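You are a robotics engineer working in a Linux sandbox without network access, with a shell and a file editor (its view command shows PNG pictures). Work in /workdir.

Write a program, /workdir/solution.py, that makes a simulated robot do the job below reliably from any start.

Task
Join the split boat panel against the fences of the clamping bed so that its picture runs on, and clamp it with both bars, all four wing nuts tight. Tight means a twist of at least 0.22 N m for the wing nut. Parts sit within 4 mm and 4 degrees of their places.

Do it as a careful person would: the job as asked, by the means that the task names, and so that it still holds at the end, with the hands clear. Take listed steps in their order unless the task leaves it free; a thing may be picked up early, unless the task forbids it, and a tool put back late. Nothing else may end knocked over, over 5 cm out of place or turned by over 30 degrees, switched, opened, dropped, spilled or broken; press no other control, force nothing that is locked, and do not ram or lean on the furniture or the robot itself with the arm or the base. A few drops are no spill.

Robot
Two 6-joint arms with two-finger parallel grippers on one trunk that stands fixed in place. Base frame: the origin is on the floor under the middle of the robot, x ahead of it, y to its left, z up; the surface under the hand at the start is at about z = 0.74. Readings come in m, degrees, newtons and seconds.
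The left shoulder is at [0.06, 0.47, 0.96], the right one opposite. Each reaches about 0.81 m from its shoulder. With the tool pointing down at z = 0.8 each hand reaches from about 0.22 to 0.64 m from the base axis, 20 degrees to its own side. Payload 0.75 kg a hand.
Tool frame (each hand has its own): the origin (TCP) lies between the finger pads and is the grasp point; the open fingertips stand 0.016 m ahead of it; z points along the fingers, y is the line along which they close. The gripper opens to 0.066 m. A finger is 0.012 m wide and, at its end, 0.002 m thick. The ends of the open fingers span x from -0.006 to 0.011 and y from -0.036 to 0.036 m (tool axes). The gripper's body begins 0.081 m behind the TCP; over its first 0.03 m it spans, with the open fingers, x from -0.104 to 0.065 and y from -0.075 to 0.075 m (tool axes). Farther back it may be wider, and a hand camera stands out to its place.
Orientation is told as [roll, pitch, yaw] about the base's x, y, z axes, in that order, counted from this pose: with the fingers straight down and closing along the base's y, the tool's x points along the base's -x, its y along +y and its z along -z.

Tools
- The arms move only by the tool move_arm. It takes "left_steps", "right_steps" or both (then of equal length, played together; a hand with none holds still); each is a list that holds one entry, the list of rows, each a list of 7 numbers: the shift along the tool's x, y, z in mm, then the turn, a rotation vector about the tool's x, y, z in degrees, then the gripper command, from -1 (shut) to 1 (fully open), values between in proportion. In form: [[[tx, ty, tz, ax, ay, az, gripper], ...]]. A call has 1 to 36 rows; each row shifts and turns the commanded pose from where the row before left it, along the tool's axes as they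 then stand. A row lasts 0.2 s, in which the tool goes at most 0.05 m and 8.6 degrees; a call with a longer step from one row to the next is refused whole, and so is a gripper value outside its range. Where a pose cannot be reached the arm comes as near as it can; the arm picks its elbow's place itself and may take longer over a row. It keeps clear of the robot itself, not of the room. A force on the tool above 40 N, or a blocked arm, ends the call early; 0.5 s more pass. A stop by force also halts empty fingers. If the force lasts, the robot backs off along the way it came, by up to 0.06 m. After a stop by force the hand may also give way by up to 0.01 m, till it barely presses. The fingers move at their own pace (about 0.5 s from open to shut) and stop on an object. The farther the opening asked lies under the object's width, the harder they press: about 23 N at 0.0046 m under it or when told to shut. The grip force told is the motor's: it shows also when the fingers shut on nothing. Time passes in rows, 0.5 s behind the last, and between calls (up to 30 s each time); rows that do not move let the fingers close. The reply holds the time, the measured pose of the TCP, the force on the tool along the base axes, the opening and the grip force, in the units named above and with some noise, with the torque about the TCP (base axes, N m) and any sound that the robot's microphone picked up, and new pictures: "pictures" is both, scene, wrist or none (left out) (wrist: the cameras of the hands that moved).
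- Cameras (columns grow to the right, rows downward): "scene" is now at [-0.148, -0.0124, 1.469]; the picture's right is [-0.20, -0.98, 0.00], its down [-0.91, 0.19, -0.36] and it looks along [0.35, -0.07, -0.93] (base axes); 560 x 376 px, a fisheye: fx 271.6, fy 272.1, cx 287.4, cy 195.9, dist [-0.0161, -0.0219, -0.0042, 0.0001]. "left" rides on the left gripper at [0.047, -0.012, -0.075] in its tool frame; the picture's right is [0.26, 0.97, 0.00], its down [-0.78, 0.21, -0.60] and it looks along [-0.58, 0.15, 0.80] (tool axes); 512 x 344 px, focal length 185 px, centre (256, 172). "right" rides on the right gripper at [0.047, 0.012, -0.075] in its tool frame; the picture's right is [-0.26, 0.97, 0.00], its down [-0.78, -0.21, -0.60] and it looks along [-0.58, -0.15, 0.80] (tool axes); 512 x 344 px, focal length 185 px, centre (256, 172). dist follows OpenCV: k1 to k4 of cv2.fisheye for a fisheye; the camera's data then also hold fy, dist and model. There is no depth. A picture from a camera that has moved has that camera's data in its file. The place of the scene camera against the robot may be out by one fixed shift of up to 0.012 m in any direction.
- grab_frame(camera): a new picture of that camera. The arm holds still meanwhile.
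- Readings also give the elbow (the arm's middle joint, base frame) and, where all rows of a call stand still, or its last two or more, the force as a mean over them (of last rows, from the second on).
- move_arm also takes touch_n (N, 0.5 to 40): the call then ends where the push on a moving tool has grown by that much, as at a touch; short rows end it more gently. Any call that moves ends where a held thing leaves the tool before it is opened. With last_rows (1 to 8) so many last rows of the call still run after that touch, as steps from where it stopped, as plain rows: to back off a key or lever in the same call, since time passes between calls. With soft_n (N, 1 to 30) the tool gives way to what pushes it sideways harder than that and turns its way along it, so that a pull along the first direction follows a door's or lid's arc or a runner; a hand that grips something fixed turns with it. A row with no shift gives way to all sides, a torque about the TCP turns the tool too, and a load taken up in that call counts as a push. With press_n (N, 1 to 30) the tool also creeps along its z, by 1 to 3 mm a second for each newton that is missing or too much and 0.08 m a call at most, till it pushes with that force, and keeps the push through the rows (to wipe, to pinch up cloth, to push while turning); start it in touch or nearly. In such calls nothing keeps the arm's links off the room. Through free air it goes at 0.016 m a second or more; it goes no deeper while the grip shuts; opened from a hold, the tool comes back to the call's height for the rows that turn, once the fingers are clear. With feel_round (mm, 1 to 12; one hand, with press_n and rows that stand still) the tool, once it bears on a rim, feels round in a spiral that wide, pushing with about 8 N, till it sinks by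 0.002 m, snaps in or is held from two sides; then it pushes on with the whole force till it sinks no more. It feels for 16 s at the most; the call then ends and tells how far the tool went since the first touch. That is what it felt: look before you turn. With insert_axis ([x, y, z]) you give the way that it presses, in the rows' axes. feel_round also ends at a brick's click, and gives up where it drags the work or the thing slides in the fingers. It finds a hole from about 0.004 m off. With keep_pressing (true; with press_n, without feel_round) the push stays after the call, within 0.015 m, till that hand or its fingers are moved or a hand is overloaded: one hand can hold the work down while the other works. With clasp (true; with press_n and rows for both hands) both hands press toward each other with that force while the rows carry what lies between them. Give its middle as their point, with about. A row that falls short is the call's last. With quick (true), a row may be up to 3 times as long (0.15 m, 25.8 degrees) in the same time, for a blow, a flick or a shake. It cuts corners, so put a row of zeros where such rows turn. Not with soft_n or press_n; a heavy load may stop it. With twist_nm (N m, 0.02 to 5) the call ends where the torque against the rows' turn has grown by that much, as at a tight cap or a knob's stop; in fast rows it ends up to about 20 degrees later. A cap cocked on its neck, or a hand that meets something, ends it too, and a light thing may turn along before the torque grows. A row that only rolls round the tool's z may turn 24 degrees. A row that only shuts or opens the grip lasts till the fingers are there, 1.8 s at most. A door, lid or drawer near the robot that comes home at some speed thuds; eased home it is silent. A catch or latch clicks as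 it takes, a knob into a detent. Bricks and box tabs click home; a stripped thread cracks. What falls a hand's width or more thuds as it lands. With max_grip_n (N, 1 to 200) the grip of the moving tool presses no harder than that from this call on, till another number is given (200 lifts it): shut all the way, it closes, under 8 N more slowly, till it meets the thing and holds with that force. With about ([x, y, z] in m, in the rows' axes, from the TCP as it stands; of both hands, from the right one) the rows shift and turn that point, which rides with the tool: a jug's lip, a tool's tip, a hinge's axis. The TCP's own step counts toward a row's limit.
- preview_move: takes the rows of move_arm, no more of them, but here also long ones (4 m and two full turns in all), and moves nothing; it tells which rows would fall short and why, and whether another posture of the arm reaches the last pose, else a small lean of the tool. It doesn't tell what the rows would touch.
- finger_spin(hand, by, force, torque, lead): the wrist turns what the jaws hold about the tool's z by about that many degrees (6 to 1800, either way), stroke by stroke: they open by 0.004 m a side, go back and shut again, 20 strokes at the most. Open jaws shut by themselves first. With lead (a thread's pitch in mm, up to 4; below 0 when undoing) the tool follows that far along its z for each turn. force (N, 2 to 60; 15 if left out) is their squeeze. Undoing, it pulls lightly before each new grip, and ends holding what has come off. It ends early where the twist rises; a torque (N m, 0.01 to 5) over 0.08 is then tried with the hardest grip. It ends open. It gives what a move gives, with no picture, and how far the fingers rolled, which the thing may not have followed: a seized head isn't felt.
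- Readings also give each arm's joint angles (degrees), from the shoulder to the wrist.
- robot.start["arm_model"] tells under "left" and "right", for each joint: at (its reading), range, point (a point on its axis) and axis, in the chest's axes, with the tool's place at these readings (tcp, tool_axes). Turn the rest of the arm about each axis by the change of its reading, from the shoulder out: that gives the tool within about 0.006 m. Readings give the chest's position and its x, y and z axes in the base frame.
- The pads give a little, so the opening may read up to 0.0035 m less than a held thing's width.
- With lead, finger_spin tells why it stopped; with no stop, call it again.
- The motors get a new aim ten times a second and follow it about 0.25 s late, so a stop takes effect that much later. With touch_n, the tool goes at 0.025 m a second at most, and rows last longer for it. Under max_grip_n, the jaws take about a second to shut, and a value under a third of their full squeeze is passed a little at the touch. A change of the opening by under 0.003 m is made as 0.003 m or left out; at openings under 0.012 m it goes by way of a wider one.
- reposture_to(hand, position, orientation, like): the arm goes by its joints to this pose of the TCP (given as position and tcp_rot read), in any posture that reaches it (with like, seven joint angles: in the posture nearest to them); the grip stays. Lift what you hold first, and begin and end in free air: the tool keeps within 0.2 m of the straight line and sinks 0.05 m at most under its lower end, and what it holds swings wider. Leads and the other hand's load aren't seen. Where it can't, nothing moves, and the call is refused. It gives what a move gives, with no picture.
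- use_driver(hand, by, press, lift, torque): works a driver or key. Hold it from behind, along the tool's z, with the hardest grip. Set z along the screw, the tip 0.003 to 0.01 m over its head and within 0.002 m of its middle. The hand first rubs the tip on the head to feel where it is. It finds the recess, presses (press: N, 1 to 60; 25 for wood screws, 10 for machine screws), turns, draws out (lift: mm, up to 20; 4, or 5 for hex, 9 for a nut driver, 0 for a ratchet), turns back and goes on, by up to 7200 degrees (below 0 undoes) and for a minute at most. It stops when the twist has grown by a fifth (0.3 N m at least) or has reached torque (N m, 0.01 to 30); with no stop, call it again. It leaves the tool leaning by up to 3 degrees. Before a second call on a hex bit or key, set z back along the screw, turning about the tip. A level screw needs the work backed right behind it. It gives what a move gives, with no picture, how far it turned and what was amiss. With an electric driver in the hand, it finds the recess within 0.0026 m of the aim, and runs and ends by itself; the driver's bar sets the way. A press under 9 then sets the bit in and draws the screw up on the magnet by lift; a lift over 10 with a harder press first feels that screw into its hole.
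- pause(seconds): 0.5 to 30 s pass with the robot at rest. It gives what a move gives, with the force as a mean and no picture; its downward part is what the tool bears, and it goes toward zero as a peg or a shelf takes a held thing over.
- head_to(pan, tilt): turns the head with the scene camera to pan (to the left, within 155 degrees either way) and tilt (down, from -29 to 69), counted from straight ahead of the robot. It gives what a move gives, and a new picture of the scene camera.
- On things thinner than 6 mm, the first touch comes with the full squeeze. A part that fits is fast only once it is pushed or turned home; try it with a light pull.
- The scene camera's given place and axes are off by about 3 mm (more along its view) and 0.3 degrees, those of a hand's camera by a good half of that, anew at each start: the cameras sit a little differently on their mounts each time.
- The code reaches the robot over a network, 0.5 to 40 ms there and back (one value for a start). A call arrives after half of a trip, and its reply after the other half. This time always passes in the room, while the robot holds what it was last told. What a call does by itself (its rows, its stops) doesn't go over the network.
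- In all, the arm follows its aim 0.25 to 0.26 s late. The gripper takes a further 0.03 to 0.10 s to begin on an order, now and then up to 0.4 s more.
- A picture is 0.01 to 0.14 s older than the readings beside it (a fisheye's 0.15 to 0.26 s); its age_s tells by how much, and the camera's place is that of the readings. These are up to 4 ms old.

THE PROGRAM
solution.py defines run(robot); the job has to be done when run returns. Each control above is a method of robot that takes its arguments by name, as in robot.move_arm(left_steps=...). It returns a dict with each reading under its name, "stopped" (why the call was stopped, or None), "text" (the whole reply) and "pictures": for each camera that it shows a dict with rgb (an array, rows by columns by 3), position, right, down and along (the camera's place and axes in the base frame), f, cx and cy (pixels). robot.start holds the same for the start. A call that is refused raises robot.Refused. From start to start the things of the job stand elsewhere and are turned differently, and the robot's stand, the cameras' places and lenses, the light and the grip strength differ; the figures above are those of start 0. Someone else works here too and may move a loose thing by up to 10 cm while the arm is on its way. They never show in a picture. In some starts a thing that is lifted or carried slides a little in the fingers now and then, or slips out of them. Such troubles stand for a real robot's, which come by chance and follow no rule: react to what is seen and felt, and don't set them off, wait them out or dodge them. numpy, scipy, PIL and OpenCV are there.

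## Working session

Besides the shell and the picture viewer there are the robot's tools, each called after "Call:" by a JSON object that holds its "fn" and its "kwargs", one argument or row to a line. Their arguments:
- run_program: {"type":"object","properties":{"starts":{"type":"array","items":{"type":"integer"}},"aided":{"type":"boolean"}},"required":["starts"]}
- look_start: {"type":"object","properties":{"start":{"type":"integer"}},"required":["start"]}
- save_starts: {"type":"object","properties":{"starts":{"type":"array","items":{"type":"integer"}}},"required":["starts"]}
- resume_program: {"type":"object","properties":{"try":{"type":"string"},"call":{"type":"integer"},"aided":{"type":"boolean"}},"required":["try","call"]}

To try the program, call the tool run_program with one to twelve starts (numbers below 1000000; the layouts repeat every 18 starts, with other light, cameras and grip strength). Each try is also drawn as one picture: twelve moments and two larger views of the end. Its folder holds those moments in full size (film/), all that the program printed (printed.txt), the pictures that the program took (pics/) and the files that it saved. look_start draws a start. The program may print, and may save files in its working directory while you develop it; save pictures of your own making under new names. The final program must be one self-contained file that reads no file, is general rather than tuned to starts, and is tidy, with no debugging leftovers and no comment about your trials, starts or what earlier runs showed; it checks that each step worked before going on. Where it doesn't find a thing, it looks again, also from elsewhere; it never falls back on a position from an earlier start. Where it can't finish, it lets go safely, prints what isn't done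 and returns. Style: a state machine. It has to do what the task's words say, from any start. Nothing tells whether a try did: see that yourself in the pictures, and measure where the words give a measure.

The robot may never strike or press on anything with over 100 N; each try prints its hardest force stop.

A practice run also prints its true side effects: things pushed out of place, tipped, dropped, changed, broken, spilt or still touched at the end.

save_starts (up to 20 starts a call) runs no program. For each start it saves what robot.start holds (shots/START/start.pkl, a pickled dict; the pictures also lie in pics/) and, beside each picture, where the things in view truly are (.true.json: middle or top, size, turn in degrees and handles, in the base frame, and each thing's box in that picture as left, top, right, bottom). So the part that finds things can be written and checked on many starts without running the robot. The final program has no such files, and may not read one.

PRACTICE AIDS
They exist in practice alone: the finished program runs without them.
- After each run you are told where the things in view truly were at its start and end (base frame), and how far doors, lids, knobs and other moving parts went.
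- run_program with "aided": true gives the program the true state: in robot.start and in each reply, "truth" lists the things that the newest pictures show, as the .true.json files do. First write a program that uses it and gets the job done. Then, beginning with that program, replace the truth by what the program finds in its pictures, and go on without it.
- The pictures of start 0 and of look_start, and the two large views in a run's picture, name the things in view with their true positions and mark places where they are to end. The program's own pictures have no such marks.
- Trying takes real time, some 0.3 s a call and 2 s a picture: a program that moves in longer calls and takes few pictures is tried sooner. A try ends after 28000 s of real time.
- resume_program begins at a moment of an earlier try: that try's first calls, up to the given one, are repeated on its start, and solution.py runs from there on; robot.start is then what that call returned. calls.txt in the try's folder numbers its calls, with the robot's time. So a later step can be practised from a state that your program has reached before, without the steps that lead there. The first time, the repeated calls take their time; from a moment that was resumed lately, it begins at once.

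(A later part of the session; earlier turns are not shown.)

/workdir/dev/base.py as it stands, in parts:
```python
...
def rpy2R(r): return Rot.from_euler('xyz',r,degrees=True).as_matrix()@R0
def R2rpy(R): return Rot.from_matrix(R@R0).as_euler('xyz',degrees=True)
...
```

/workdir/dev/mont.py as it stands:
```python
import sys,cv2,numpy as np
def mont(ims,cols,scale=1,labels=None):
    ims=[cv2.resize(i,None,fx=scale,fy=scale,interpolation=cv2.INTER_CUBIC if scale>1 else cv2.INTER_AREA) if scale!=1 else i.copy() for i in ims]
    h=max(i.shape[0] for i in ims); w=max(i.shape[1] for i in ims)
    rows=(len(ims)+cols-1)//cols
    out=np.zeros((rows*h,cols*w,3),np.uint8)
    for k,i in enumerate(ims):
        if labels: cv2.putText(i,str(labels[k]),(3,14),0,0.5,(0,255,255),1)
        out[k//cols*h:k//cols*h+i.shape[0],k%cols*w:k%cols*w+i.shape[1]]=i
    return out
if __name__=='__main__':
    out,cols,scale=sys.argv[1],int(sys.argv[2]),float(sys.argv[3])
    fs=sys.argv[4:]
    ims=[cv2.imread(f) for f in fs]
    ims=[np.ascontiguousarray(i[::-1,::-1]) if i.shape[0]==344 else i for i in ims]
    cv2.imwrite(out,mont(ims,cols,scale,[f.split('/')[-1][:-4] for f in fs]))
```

View /workdir/v/a.png

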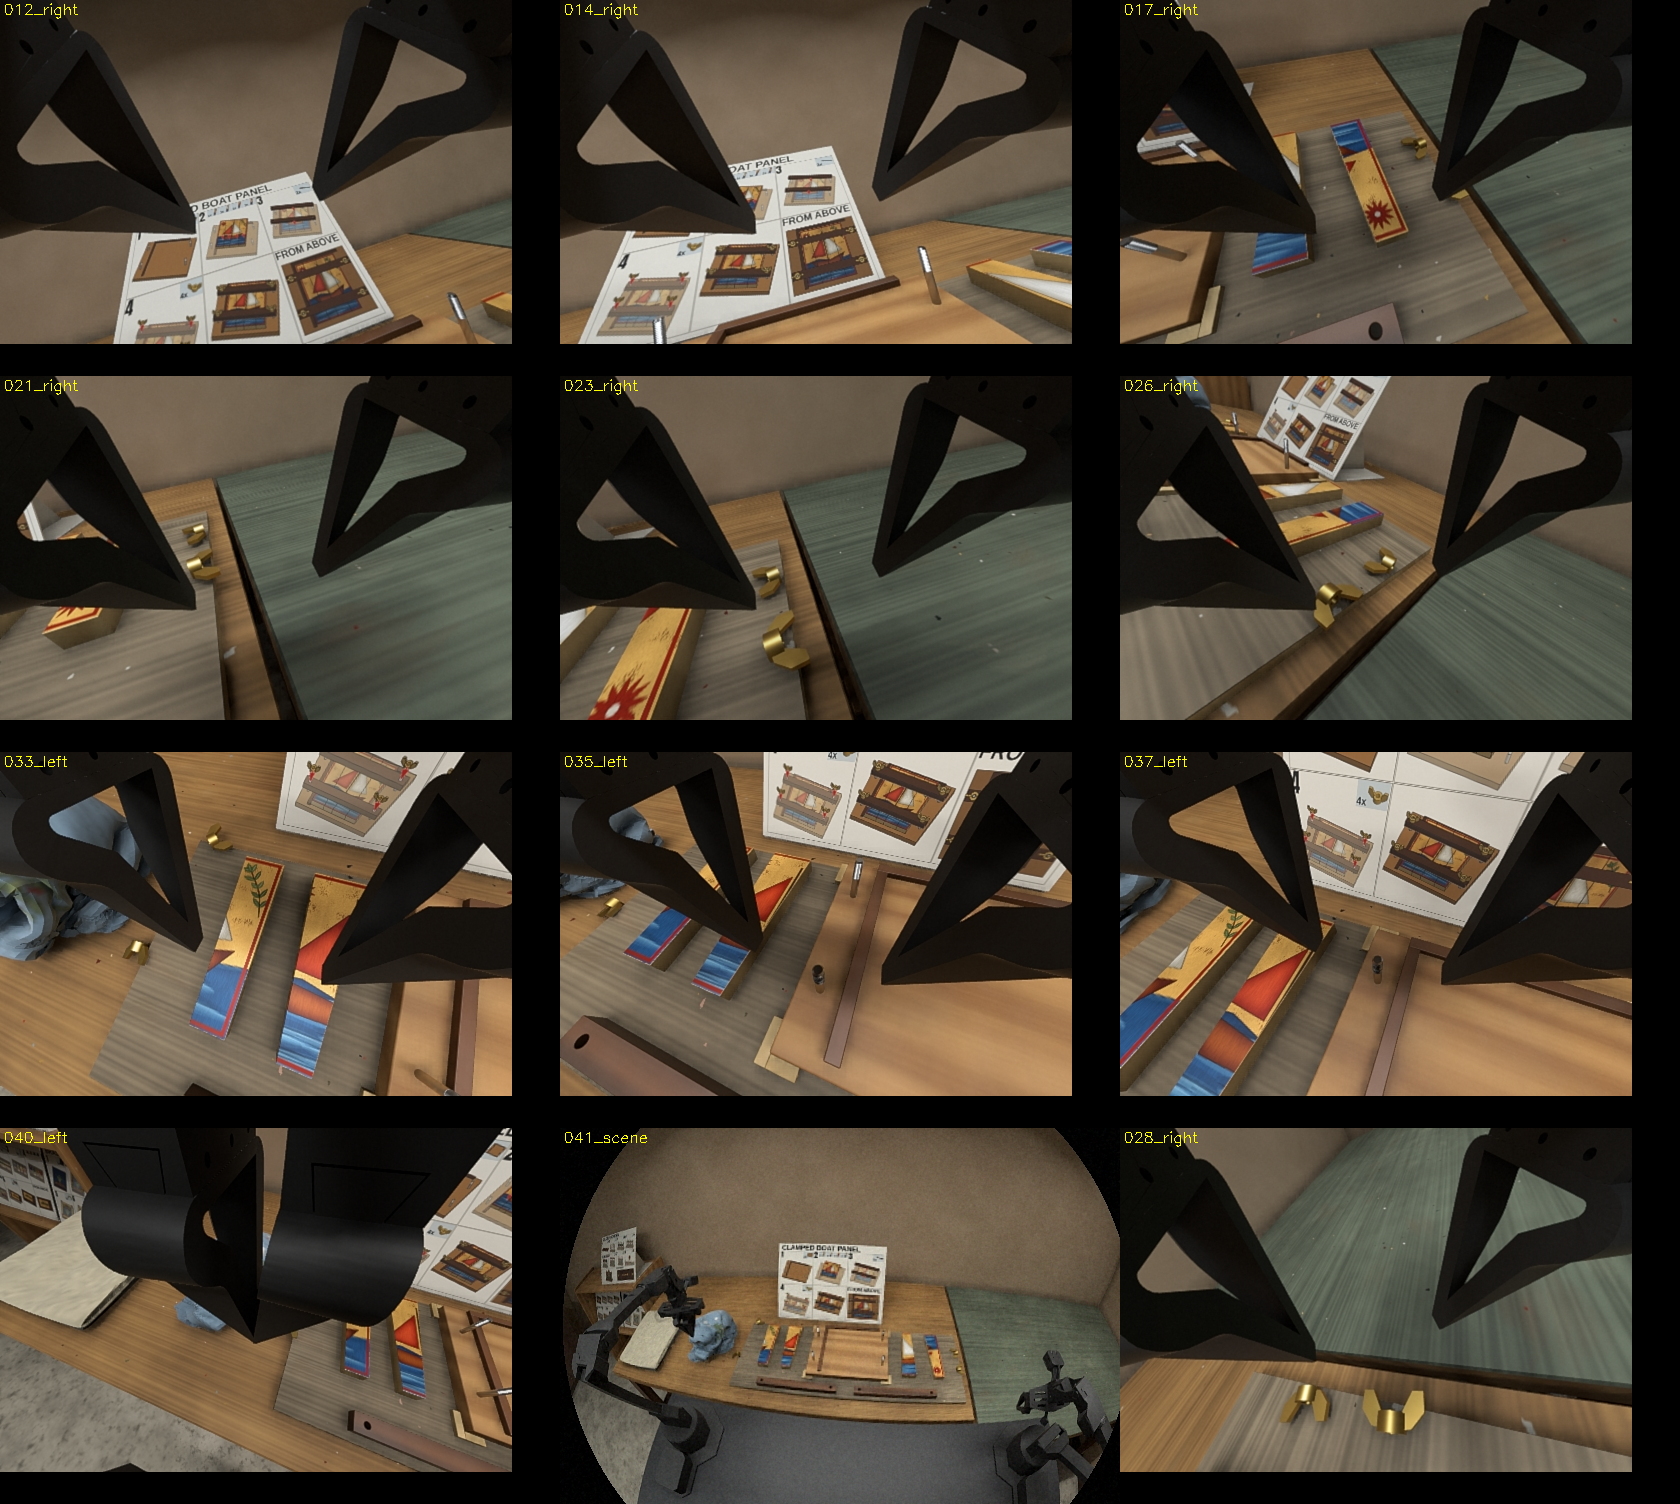

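View /workdir/runs/003_start0/film.png

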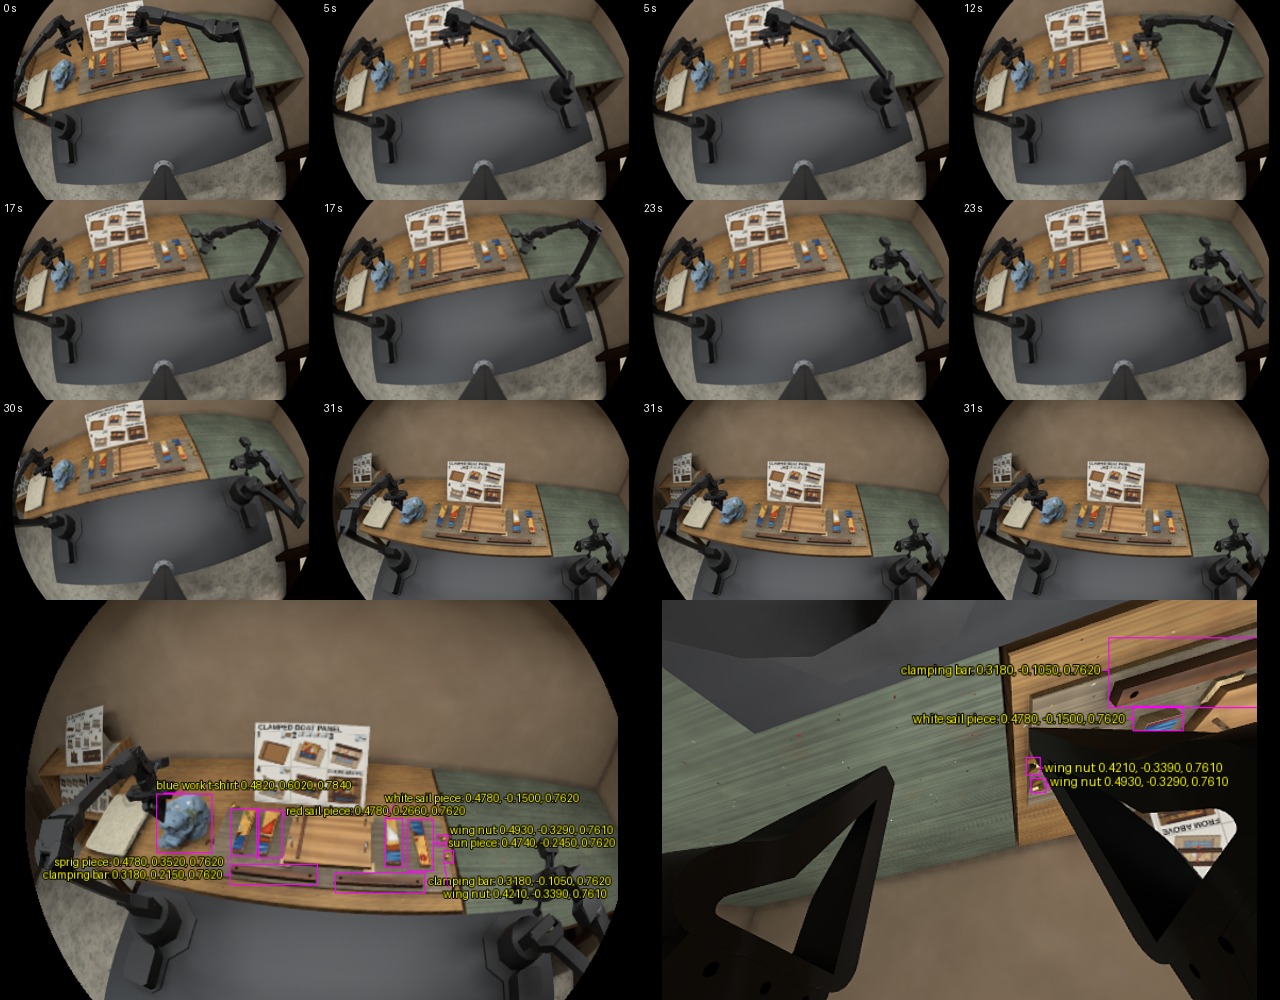

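```bash
cd /workdir; cat > dev/kin.py <<'EOF'
import numpy as np
from scipy.spatial.transform import Rotation as Rot
def rz(a): c,s=np.cos(a),np.sin(a); return np.array([[c,-s,0],[s,c,0],[0,0,1.]])
def ry(a): c,s=np.cos(a),np.sin(a); return np.array([[c,0,s],[0,1.,0],[-s,0,c]])
def rx(a): c,s=np.cos(a),np.sin(a); return np.array([[1.,0,0],[0,c,-s],[0,s,c]])
SIDE={'right':1,'left':-1}
LO=np.radians([-175,-104,2,-175,-105,-175]); HI=np.radians([175,70,178,175,126,175])
UA=np.hypot(0.06,0.3); UO=np.arctan2(0.06,0.3); FA=0.3; TL=0.1997
def shoulder(h): return np.array([0.06,-0.47*SIDE[h],0.96])
def fk(h,q,full=False):
    s=SIDE[h]; A=rz(s*q[0]); e=shoulder(h)+A@ry(q[1])@[0.06,0,0.3]
    B=A@ry(q[1]+q[2]); w=e+B[:,2]*FA
    C=B@rz(s*q[3]); D=C@ry(q[4]); R=D@rz(s*q[5]); p=w+R[:,2]*TL
    if full: return p,R,[(shoulder(h),s*A[:,2]),(shoulder(h),A[:,1]),(e,A[:,1]),(w,s*B[:,2]),(w,C[:,1]),(w,s*R[:,2])]
    return p,R
def ik(h,p,R,margin=0.):
    s=SIDE[h]; w=p-R[:,2]*TL-shoulder(h)
    r=np.hypot(w[0],w[1]); d=np.hypot(r,w[2])
    c=(d*d-UA*UA-FA*FA)/(2*UA*FA)
    if abs(c)>1: return None
    b=np.arccos(c); q2=np.arctan2(r,w[2])-np.arctan2(FA*np.sin(b),UA+FA*c)-UO; q3=b+UO
    az=np.arctan2(w[1],w[0]); M=(rz(az)@ry(q2+q3)).T@R
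    q=np.array([s*az,q2,q3,s*np.arctan2(M[1,2],M[0,2]),np.arccos(np.clip(M[2,2],-1,1)),s*np.arctan2(M[2,1],-M[2,0])])
    if (q<LO+margin).any() or (q>HI-margin).any(): return None
    return q
def joints(rep,h): a=rep[h+'_joint angles']; return np.radians([a[0],a[1],a[3],a[4],a[5],a[6]])
EOF
cat > dev/t1.py <<'EOF'
from kin import *
from base import *
st,log=pickle.load(open('../runs/003_start0/log.pkl','rb'))
for tag,r in log[::3]:
    if 'left_position' in r:
        for h in SIDE:
            q=joints(r,h); p,R=fk(h,q)
            q2=ik(h,np.array(r[h+'_position']),rpy2R(r[h+'_tcp_rot']))
            print(h,((p-r[h+'_position'])*1000).round(1),(R2rpy(R)-r[h+'_tcp_rot']).round(1), None if q2 is None else np.degrees(q2-q).round(2))
beds=sorted({(0.473,0.055),(0.473,0.005),(0.523,-0.045),(0.423,-0.045),(0.523,-0.145),(0.523,0.005),(0.623,-0.095),(0.573,0.005),(0.473,-0.095),(0.473,-0.145),(0.523,-0.095)})
for b in beds:
    o=[]
    for dx in(-0.05,0.05):
        for dy in (0.12,-0.12):
            best=(99,'')
            for h in SIDE:
                p=np.array([b[0]+dx,b[1]+dy,0.825]); d=p-shoulder(h); az=np.arctan2(d[1],d[0])
                for t in range(0,80):
                    if ik(h,p,rz(az)@ry(np.radians(180-t)),np.radians(1)) is not None: best=min(best,(t,h[0],round(float(np.hypot(*d[:2])),3))); break
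            o.append(best)
    print(b,o)
EOF
cd dev; python3 t1.py
```

```text
right [ 0.1  0.4 -0.2] [ 0.   0.1 -0. ] [ 0.02 -0.14  0.21 -0.08 -0.11  0.02]
left [ 0.2 -0.6  0.2] [-0.   0.1 -0.1] [-0.03 -0.1   0.16 -0.07 -0.08  0.06]
right [ 0.5 -0.  -0.2] [-0.  0.  0.] [ 0.04 -0.09  0.12  0.02 -0.06  0.04]
left [0.3 0.4 0. ] [-0.   0.  -0.1] [ 0.09 -0.05  0.05 -0.01 -0.01  0.17]
right [ 0.1  0.5 -0.7] [0.  0.  0.1] [-0.   -0.91  1.69 -0.04 -0.79  0.07]
left [0.7 0.1 0. ] [ 0.1  0.  -0.1] [-0.01 -0.14  0.14  0.06 -0.02  0.04]
right [ 0.3 -0.  -0.2] [-0.1  0.1  0. ] [ 0.04 -0.13  0.16 -0.03 -0.17  0.09]
left [0.7 0.1 0. ] [ 0.1  0.  -0.1] [-0.01 -0.14  0.14  0.06 -0.02  0.04]
right [0.5 0.5 0.2] [0.1 0.  0.1] [ 0.01 -0.05  0.15 -0.38 -0.08  0.46]
left [ 0.7  0.1 -0.1] [ 0.1  0.  -0.1] [-0.01 -0.14  0.12  0.06 -0.    0.04]
right [-0.4  0.2  0. ] [-0.   0.2 -0. ] [-0.29 -0.11  0.07  0.05 -0.18 -0.31]
left [ 0.7 -0.2 -0.1] [-0.  0. -0.] [-0.01 -0.14  0.12 -0.04 -0.    0.04]
right [-0.1 -0.   0.2] [-0.   0.   0.1] [-0.05 -0.01  0.04  0.02 -0.08  0.01]
left [ 0.3  0.3 -0.1] [0. 0. 0.] [ 0.03 -0.06  0.1   0.03 -0.08  0.02]
(0.423, -0.045) [(0, 'l', 0.504), (0, 'r', 0.437), (0, 'l', 0.571), (0, 'r', 0.513)]
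(0.473, -0.145) [(0, 'r', 0.574), (0, 'r', 0.417), (12, 'r', 0.642), (0, 'r', 0.506)]
(0.473, -0.095) [(0, 'l', 0.574), (0, 'r', 0.444), (12, 'l', 0.642), (0, 'r', 0.529)]
(0.473, 0.005) [(0, 'l', 0.501), (0, 'r', 0.508), (0, 'l', 0.577), (0, 'r', 0.583)]
(0.473, 0.055) [(0, 'l', 0.468), (0, 'r', 0.544), (0, 'l', 0.549), (4, 'r', 0.615)]
(0.523, -0.145) [(2, 'r', 0.607), (0, 'r', 0.461), (23, 'r', 0.679), (0, 'r', 0.552)]
(0.523, -0.095) [(2, 'l', 0.607), (0, 'r', 0.485), (23, 'l', 0.679), (0, 'r', 0.573)]
(0.523, -0.045) [(0, 'l', 0.571), (0, 'r', 0.513), (14, 'l', 0.647), (0, 'r', 0.597)]
(0.523, 0.005) [(0, 'l', 0.538), (0, 'r', 0.545), (5, 'l', 0.618), (7, 'r', 0.624)]
(0.573, 0.005) [(0, 'l', 0.577), (0, 'r', 0.583), (18, 'l', 0.66), (19, 'r', 0.666)]
(0.623, -0.095) [(23, 'l', 0.679), (0, 'r', 0.573), (56, 'l', 0.757), (19, 'r', 0.664)]
```

```bash
cd /workdir; cat > dev/base.py <<'EOF'
import sys; sys.path.insert(0,'/workdir/dev')
import numpy as np, cv2, pickle, os, time
from kin import *
R0=np.diag([-1.,1.,-1.])
def rpy2R(r): return Rot.from_euler('xyz',r,degrees=True).as_matrix()@R0
def R2rpy(R): return Rot.from_matrix(R@R0).as_euler('xyz',degrees=True)
def camR(p): return np.array([p['right'],p['down'],p['along']]).T
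def ortho(R): u,_,v=np.linalg.svd(R); return u@v
CAMP={'left':np.array([0.047,-0.012,-0.075]),'right':np.array([0.047,0.012,-0.075])}
CAMR={'left':ortho(np.array([[0.2553,0.9669,0],[-0.7754,0.2048,-0.5973],[-0.5775,0.1525,0.802]]).T),'right':ortho(np.array([[-0.2553,0.9669,0],[-0.7754,-0.2048,-0.5973],[-0.5775,-0.1525,0.802]]).T)}
def tool(az,lean=0,roll=0):
    "z leans toward azimuth az (deg), roll about z"
    return rz(np.radians(az))@ry(np.radians(180-lean))@rz(np.radians(roll))
class H:
    def __init__(s,robot):
        s.r=robot; s.last=robot.start; s.log=[]; s.g={'left':1.,'right':1.}
        s.cmd={h:s.pose(h) for h in ('left','right')}
    def pose(s,h): return np.array(s.last[h+'_position']),rpy2R(s.last[h+'_tcp_rot'])
    def rec(s,tag,rep):
        if 'left_position' in rep: s.last=rep
        rep=dict(rep); rep['cmd']=dict(s.cmd)
        s.log.append((tag,rep)); return rep
    def play(s,h,poses,tag='go',quiet=False,**kw):
        rows=[]; p0,Ra=s.cmd[h]
        for p,R in poses:
            rows.append([float(x) for x in (*(Ra.T@(p-p0)*1000),*Rot.from_matrix(Ra.T@R).as_rotvec(degrees=True),s.g[h])]); p0,Ra=p,R
        s.cmd[h]=(p,R)
        while rows:
            rep=s.rec(tag,s.r.move_arm(**{h+'_steps':[rows[:36]]},**kw)); rows=rows[36:]
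        q,Q=s.pose(h)
        if not quiet: print(tag,h,'t',rep['time_s'],'cmd',p.round(4),R2rpy(R).round(1),'err',((q-p)*1000).round(1),Rot.from_matrix(Q@R.T).as_rotvec(degrees=True).round(1),'F',rep[h+'_contact_force'],'M',rep[h+'_moment'],'w',rep[h+'_width'],rep['stopped'])
        return rep
    def line(s,h,p,R=None,g=None,step=0.04,ang=8.,hold=0,**kw):
        if g is not None: s.g[h]=g
        p=np.array(p,float); p0,Ra=s.cmd[h]
        if R is None: R=Ra
        if np.shape(R)==(3,): R=rpy2R(R)
        rv=Rot.from_matrix(Ra.T@R).as_rotvec()
        n=max(1,int(np.ceil(max(np.linalg.norm(p-p0)/step,np.degrees(np.linalg.norm(rv))/ang))))
        return s.play(h,[(p0+(p-p0)*i/n,Ra@Rot.from_rotvec(rv*i/n).as_matrix()) for i in range(1,n+1)]+[(p,R)]*hold,**kw)
    def go(s,h,p,R,g=None,hold=0,**kw):
        if g is not None: s.g[h]=g
        p=np.array(p,float)
        if np.shape(R)==(3,): R=rpy2R(R)
        q0=ik(h,*s.cmd[h]); q1=ik(h,p,R)
        assert q1 is not None,('unreachable',p,R2rpy(R))
        n=1
        while True:
            ps=[fk(h,q0+(q1-q0)*i/n) for i in range(n+1)]
            if all(np.linalg.norm(a[0]-b[0])<0.04 and Rot.from_matrix(a[1].T@b[1]).magnitude()<np.radians(8.3) for a,b in zip(ps,ps[1:])): break
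            n+=1
        return s.play(h,ps[1:]+[ps[-1]]*hold,**kw)
    def pic(s,cam,tag='pic'):
        rep=s.r.grab_frame(camera=cam)
        s.log.append((tag,dict(rep,cmd=dict(s.cmd),state={k:v for k,v in s.last.items() if k!='pictures'})))
        return rep['pictures'][cam]
    def save(s,name='log.pkl'):
        pickle.dump((s.r.start,s.log),open(name,'wb'))
def truth(robot,name):
    return [t for t in robot.start['truth']['things'] if t['name']==name] if isinstance(robot.start['truth'],dict) else [t for t in robot.start['truth'] if t['name']==name]
EOF
cat > solution.py <<'EOF'
import sys; sys.path.insert(0,'/workdir/dev')
from base import *
def run(robot):
    h=H(robot); rng=np.random.default_rng(1)
    bed=np.array(truth(robot,'clamping bed')[0]['centre']); bed[2]=0.765
    try:
        for a in SIDE: h.go(a,[0.3,-0.5*SIDE[a],1.05],[0,0,0])
        h.rec('head',robot.head_to(pan=0,tilt=45))
        for a in SIDE:
            P=[]
            while len(P)<36:
                R=tool(rng.uniform(-180,180),rng.uniform(0,35),rng.uniform(-180,180))
                Rc=R@CAMR[a]; d=Rc@np.array([rng.uniform(-.15,.15),rng.uniform(-.6,-.3),1]); d/=np.linalg.norm(d)
                if d[2]>-0.7: continue
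                c=bed-d*rng.uniform(0.19,0.3); p=c-R@CAMP[a]
                if p[2]<0.885 or p[0]>bed[0]+0.08: continue
                q=ik(a,p,R,np.radians(5))
                if q is None or q[2]<np.radians(20) or q[4]<np.radians(25): continue
                P.append((q[5],p,R))
            P.sort(key=lambda x:x[0])
            for _,p,R in P:
                h.go(a,p,R,hold=3); h.pic(a,'cal')
            h.go(a,[0.3,-0.5*SIDE[a],1.05],[0,0,0])
    finally:
        h.save()
EOF
```

```text
(no output)
```

Call:
{"fn": "run_program", "kwargs": {
  "starts": [0,4],
  "aided": true
}}

```text
start 0: the program ran to its end; ended at 170 s after 149 calls; force stops 0; side effects: none; picture: runs/004_start0/film.png
truly, at the start (base frame, m): sun piece middle [0.474, -0.245, 0.762], turned 92.0 degrees; red sail piece middle [0.478, 0.266, 0.762], turned -90.0 degrees; white sail piece middle [0.478, -0.15, 0.762], turned -90.0 degrees; sprig piece middle [0.478, 0.352, 0.762], turned -90.0 degrees; clamping bar middle [0.318, 0.215, 0.762], turned -90.0 degrees; clamping bar middle [0.318, -0.105, 0.762], turned -90.0 degrees; wing nut middle [0.594, 0.426, 0.761], turned 48.0 degrees; wing nut middle [0.493, -0.329, 0.761], turned -166.0 degrees; wing nut middle [0.425, 0.469, 0.749], turned -86.0 degrees; wing nut middle [0.421, -0.339, 0.761], turned 8.0 degrees; clamp work board middle [0.443, 0.055, 0.749], turned -90.0 degrees; clamping bed middle [0.473, 0.055, 0.786], turned -90.0 degrees; blue work t-shirt middle [0.482, 0.602, 0.784], its own corners (two of the hem, then the upper outer ends) [[0.576, 0.61, 0.744], [0.472, 0.583, 0.742], [0.563, 0.731, 0.752], [0.551, 0.543, 0.741]], the middle of its top edge [0.372, 0.634, 0.744],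 12% lying open; clamp leaflet middle [0.736, 0.15, 0.873], turned -91.0 degrees
truly, at the end (base frame, m): sun piece middle [0.474, -0.245, 0.762], turned 92.0 degrees; red sail piece middle [0.478, 0.266, 0.762], turned -90.0 degrees; white sail piece middle [0.478, -0.15, 0.762], turned -90.0 degrees; sprig piece middle [0.478, 0.352, 0.762], turned -90.0 degrees; clamping bar middle [0.318, 0.215, 0.762], turned -90.0 degrees; clamping bar middle [0.318, -0.105, 0.762], turned -90.0 degrees; wing nut middle [0.493, -0.329, 0.761], turned -166.0 degrees; wing nut middle [0.421, -0.339, 0.761], turned 8.0 degrees; blue work t-shirt middle [0.482, 0.602, 0.784], its own corners (two of the hem, then the upper outer ends) [[0.576, 0.61, 0.744], [0.472, 0.583, 0.742], [0.563, 0.731, 0.752], [0.551, 0.543, 0.741]], the middle of its top edge [0.372, 0.634, 0.744], 12% lying open
t 138.5 cmd [0.4166 0.0494 0.9431] [-2.3 -2.4 31.1] err [  3.2   0.2 -18.3] [ 1.2  0.7 -0.1] F [13.8, -16.1, 0.2] M [-0.3, -0.15, -0.01] w 0.0659 None
go left t 140.0 cmd [0.4716 0.0574 0.9396] [-7.2 -5.8 39.4] err [-2.1  0.3  0.1] [ 0.3  0.3 -0.4] F [-14.4, 15.1, -2.6] M [0.14, 0.26, 0.0] w 0.0659 None
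go left t 142.1 cmd [0.4579 0.1204 0.9641] [-11.4  21.7  59.4] err [  0.6   0.2 -14.7] [ 1.4  1.1 -0.4] F [14.2, -10.7, 1.0] M [0.22, 0.2, -0.16] w 0.0659 None
go left t 144.4 cmd [0.3983 0.0218 0.9105] [ -9.  -18.5  35.5] err [1.4 1.9 0.2] [ 0.3 -0.1  0.1] F [-8.1, 13.4, -1.6] M [-0.21, 0.02, -0.04] w 0.0659 None
go left t 146.0 cmd [0.3985 0.0898 0.9132] [-18.2 -24.1  31.5] err [ -0.4   0.3 -13.5] [1.7 0.9 0. ] F [6.5, -13.4, -0.7] M [0.25, 0.12, 0.17] w 0.0659 None
go left t 148.7 cmd [0.4444 0.0664 0.9839] [-0.8  0.  68.5] err [ 0.2 -2.  -4. ] [ 0.5  0.1 -0.4] F [7.8, -9.5, 5.1] M [0.28, 0.16, -0.01] w 0.0659 None
go left t 150.8 cmd [0.4892 0.146  0.947 ] [13.7 23.3 93.1] err [  1.4  -0.1 -16.4] [ 1.4  1.6 -0.4] F [18.3, -9.1, 1.1] M [0.18, 0.22, -0.17] w 0.0659 None
go left t 152.8 cmd [0.4639 0.101  0.9548] [-4.6  6.8 92.6] err [  1.8   0.9 -17.5] [ 1.6  1.6 -0.2] F [13.4, -11.9, 0.3] M [0.15, 0.28, -0.05] w 0.0659 None
go left t 154.9 cmd [0.3779 0.0184 0.9227] [-18.8 -20.1  73.5] err [ 2.   2.  -0.6] [ 0.3 -0.  -0. ] F [-7.2, 18.1, -2.5] M [-0.3, -0.01, -0.14] w 0.0659 None
go left t 157.1 cmd [0.4284 0.0759 0.9641] [-3.9  5.  93. ] err [ -0.   -1.1 -15.9] [ 1.7  1.  -0.4] F [13.5, -15.2, 1.9] M [0.26, 0.17, -0.03] w 0.0659 None
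go left t 159.4 cmd [0.4528 0.13   0.8964] [ 10.4  27.8 128.2] err [ -1.2  -0.4 -12.9] [ 1.2  1.3 -0.5] F [10.7, -8.2, -2.7] M [0.18, 0.27, -0.16] w 0.0659 None
go left t 161.1 cmd [0.4934 0.0996 0.9631] [ 11.4  18.9 120.6] err [0.9 0.9 0.4] [ 0.1 -0.   0.1] F [-15.0, 11.1, -4.4] M [-0.22, -0.25, 0.06] w 0.0659 None
go left t 162.8 cmd [0.4751 0.0506 0.9352] [ -3.8   5.7 114.2] err [ 1.6  1.6 -0. ] [ 0.  -0.1  0.1] F [-16.0, 17.9, -4.3] M [-0.29, -0.19, -0.02] w 0.0659 None
go left t 164.4 cmd [0.4561 0.0513 0.8857] [ -1.6   1.9 117.4] err [ 2.7 -0.7  3.6] [ 0.1 -0.4  0.1] F [0.3, -0.5, 3.2] M [0.04, 0.15, 0.0] w 0.0659 None
go left t 165.9 cmd [0.4275 0.0716 0.9197] [ -0.6   9.9 122.9] err [  1.    0.8 -16.8] [ 1.9  0.9 -0.4] F [12.8, -12.6, 0.3] M [0.31, 0.14, -0.03] w 0.0659 None
go left t 169.7 cmd [0.3  0.5  1.05] [-0.  0. -0.] err [ 4.6 -1.1 -1.2] [-0.7 -0.1 -0.1] F [7.9, 0.2, 2.5] M [0.11, -0.33, 0.02] w 0.0659 None

start 4: the program ran to its end; ended at 173 s after 149 calls; force stops 0; side effects: none; picture: runs/004_start4/film.png
truly, at the start (base frame, m): sun piece middle [0.407, -0.391, 0.762], turned -3.0 degrees; red sail piece middle [0.428, 0.166, 0.762], turned -90.0 degrees; white sail piece middle [0.428, -0.25, 0.762], turned -90.0 degrees; sprig piece middle [0.428, 0.252, 0.762], turned -90.0 degrees; clamping bar middle [0.238, 0.171, 0.761], turned 108.0 degrees; clamping bar middle [0.268, -0.205, 0.762], turned -90.0 degrees; wing nut middle [0.483, 0.321, 0.761], turned 44.0 degrees; wing nut middle [0.504, -0.391, 0.761], turned 51.0 degrees; wing nut middle [0.297, 0.364, 0.75], turned -39.0 degrees; wing nut middle [0.329, -0.463, 0.747], turned -20.0 degrees; clamping bed middle [0.423, -0.045, 0.786], turned -90.0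 degrees; clamp work board middle [0.393, -0.045, 0.749], turned -90.0 degrees; clamp leaflet middle [0.686, 0.038, 0.873], turned -83.0 degrees
truly, at the end (base frame, m): sun piece middle [0.407, -0.391, 0.762], turned -3.0 degrees; red sail piece middle [0.428, 0.166, 0.762], turned -90.0 degrees; white sail piece middle [0.428, -0.25, 0.762], turned -90.0 degrees; sprig piece middle [0.428, 0.252, 0.762], turned -90.0 degrees; clamping bar middle [0.238, 0.171, 0.761], turned 108.0 degrees; clamping bar middle [0.268, -0.205, 0.762], turned -90.0 degrees; wing nut middle [0.504, -0.391, 0.761], turned 51.0 degrees; wing nut middle [0.297, 0.364, 0.75], turned -39.0 degrees; wing nut middle [0.329, -0.463, 0.747], turned -20.0 degrees; blue work t-shirt middle [0.432, 0.502, 0.784], its own corners (two of the hem, then the upper outer ends) [[0.526, 0.51, 0.744], [0.422, 0.483, 0.742], [0.513, 0.631, 0.752], [0.501, 0.443, 0.741]], the middle of its top edge [0.322, 0.534, 0.744], 12% lying open
9  0.8923] [-32.9 -10.4  -4.8] err [ -1.6  -1.5 -13.5] [ 0.8  1.3 -0.3] F [10.8, -9.0, -3.1] M [0.16, 0.21, -0.16] w 0.0661 None
go left t 140.9 cmd [ 0.4468 -0.0185  0.9027] [-16.6   1.   -7.1] err [ 2.6 -0.6  8.6] [-0.7 -0.6 -0. ] F [0.2, -0.4, 3.0] M [-0.23, -0.09, 0.01] w 0.0661 None
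go left t 142.7 cmd [0.4093 0.0085 0.9674] [-6.8 -7.9 -6. ] err [  3.7   2.  -16.8] [1.5 1.3 0.1] F [15.8, -19.9, 3.9] M [0.14, 0.23, -0.02] w 0.0661 None
go left t 144.9 cmd [0.4352 0.0507 0.9157] [-22.8  14.1  16.5] err [ -0.6   1.1 -15.8] [ 1.3  1.4 -0.4] F [13.2, -11.9, -1.7] M [0.18, 0.14, -0.11] w 0.0661 None
go left t 146.5 cmd [0.4067 0.012  0.9326] [-23.5   7.6  12.5] err [ -1.8   2.7 -19.7] [ 1.8  1.5 -0. ] F [3.0, -3.3, -4.5] M [0.25, 0.12, -0.13] w 0.0661 None
go left t 148.3 cmd [ 0.419  -0.0202  0.8853] [-14.6 -10.6  20.2] err [-0.1  3.   3.6] [-0.1  0.3  0.2] F [-10.0, 14.9, 0.6] M [0.09, 0.12, 0.04] w 0.0661 None
go left t 150.1 cmd [ 0.4387 -0.0018  0.8948] [-9.5  4.9 29.4] err [-1.1 -0.6  4.1] [ 0.1 -0.2 -0.3] F [-16.4, 17.9, -2.4] M [-0.17, -0.27, 0.03] w 0.0661 None
go left t 152.4 cmd [ 0.3737 -0.0271  0.9017] [ -9.  -28.1   5.2] err [  0.7   2.1 -18.1] [1.7 0.9 0.2] F [8.0, -16.3, -2.0] M [0.24, 0.13, 0.13] w 0.0661 None
go left t 154.0 cmd [ 3.656e-01 -8.000e-04  8.940e-01] [-16.4 -26.9  17.3] err [  0.2   0.6 -15.6] [1.8 0.6 0.1] F [5.9, -14.0, -2.8] M [0.22, 0.13, 0.17] w 0.0661 None
go left t 157.2 cmd [0.4607 0.0045 0.9262] [-9.8 30.7 60.1] err [-0.   0.4  3.2] [-0.  -0.5 -0.4] F [-16.5, 12.7, -2.7] M [-0.05, -0.25, 0.16] w 0.0661 None
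go left t 159.6 cmd [ 0.3826 -0.0407  0.8904] [-4.1  0.3 39.4] err [ 2.1 -0.4  6.8] [-0.4 -0.6  0.2] F [1.7, -2.0, 3.1] M [0.0, 0.06, -0.02] w 0.0661 None
go left t 162.2 cmd [0.4807 0.0389 0.8943] [15.3 28.1 87.2] err [ 0.5 -1.5  0.9] [ 0.  -0.  -0.6] F [4.2, -3.4, 2.3] M [0.16, 0.01, -0.06] w 0.0661 None
go left t 164.8 cmd [ 0.3661 -0.0346  0.9392] [-23.8   2.3  83. ] err [ -0.7   1.  -17.4] [1.8 0.7 0.1] F [10.0, -20.1, -0.7] M [0.21, 0.18, 0.11] w 0.0661 None
go left t 166.6 cmd [ 0.4122 -0.0094  0.9439] [-9.7  8.7 97.4] err [-2.9  0.2  3.9] [-0.1 -0.4 -0.4] F [-6.1, 8.8, -1.4] M [0.02, -0.06, -0.04] w 0.0661 None
go left t 168.3 cmd [0.4417 0.009  0.9177] [  6.2   6.9 114.1] err [-0.7 -0.   4. ] [-0.3 -0.3 -0.4] F [-14.2, 16.3, -4.3] M [-0.16, -0.25, 0.04] w 0.0661 None
go left t 172.6 cmd [0.3  0.5  1.05] [-0.  0. -0.] err [ 3.4 -0.1 -0.8] [-1.2  0.6  0.1] F [7.6, -0.1, 4.2] M [0.0, 0.21, 0.0] w 0.0661 None
```

```bash
cd /workdir; P=runs/004_start0/pics; F=($(ls $P/*_right.png | tail -n +2)); python3 dev/mont.py v/a.png 2 1.6 ${F[0]} ${F[8]} ${F[20]} ${F[33]}
```

```text
(no output)
```

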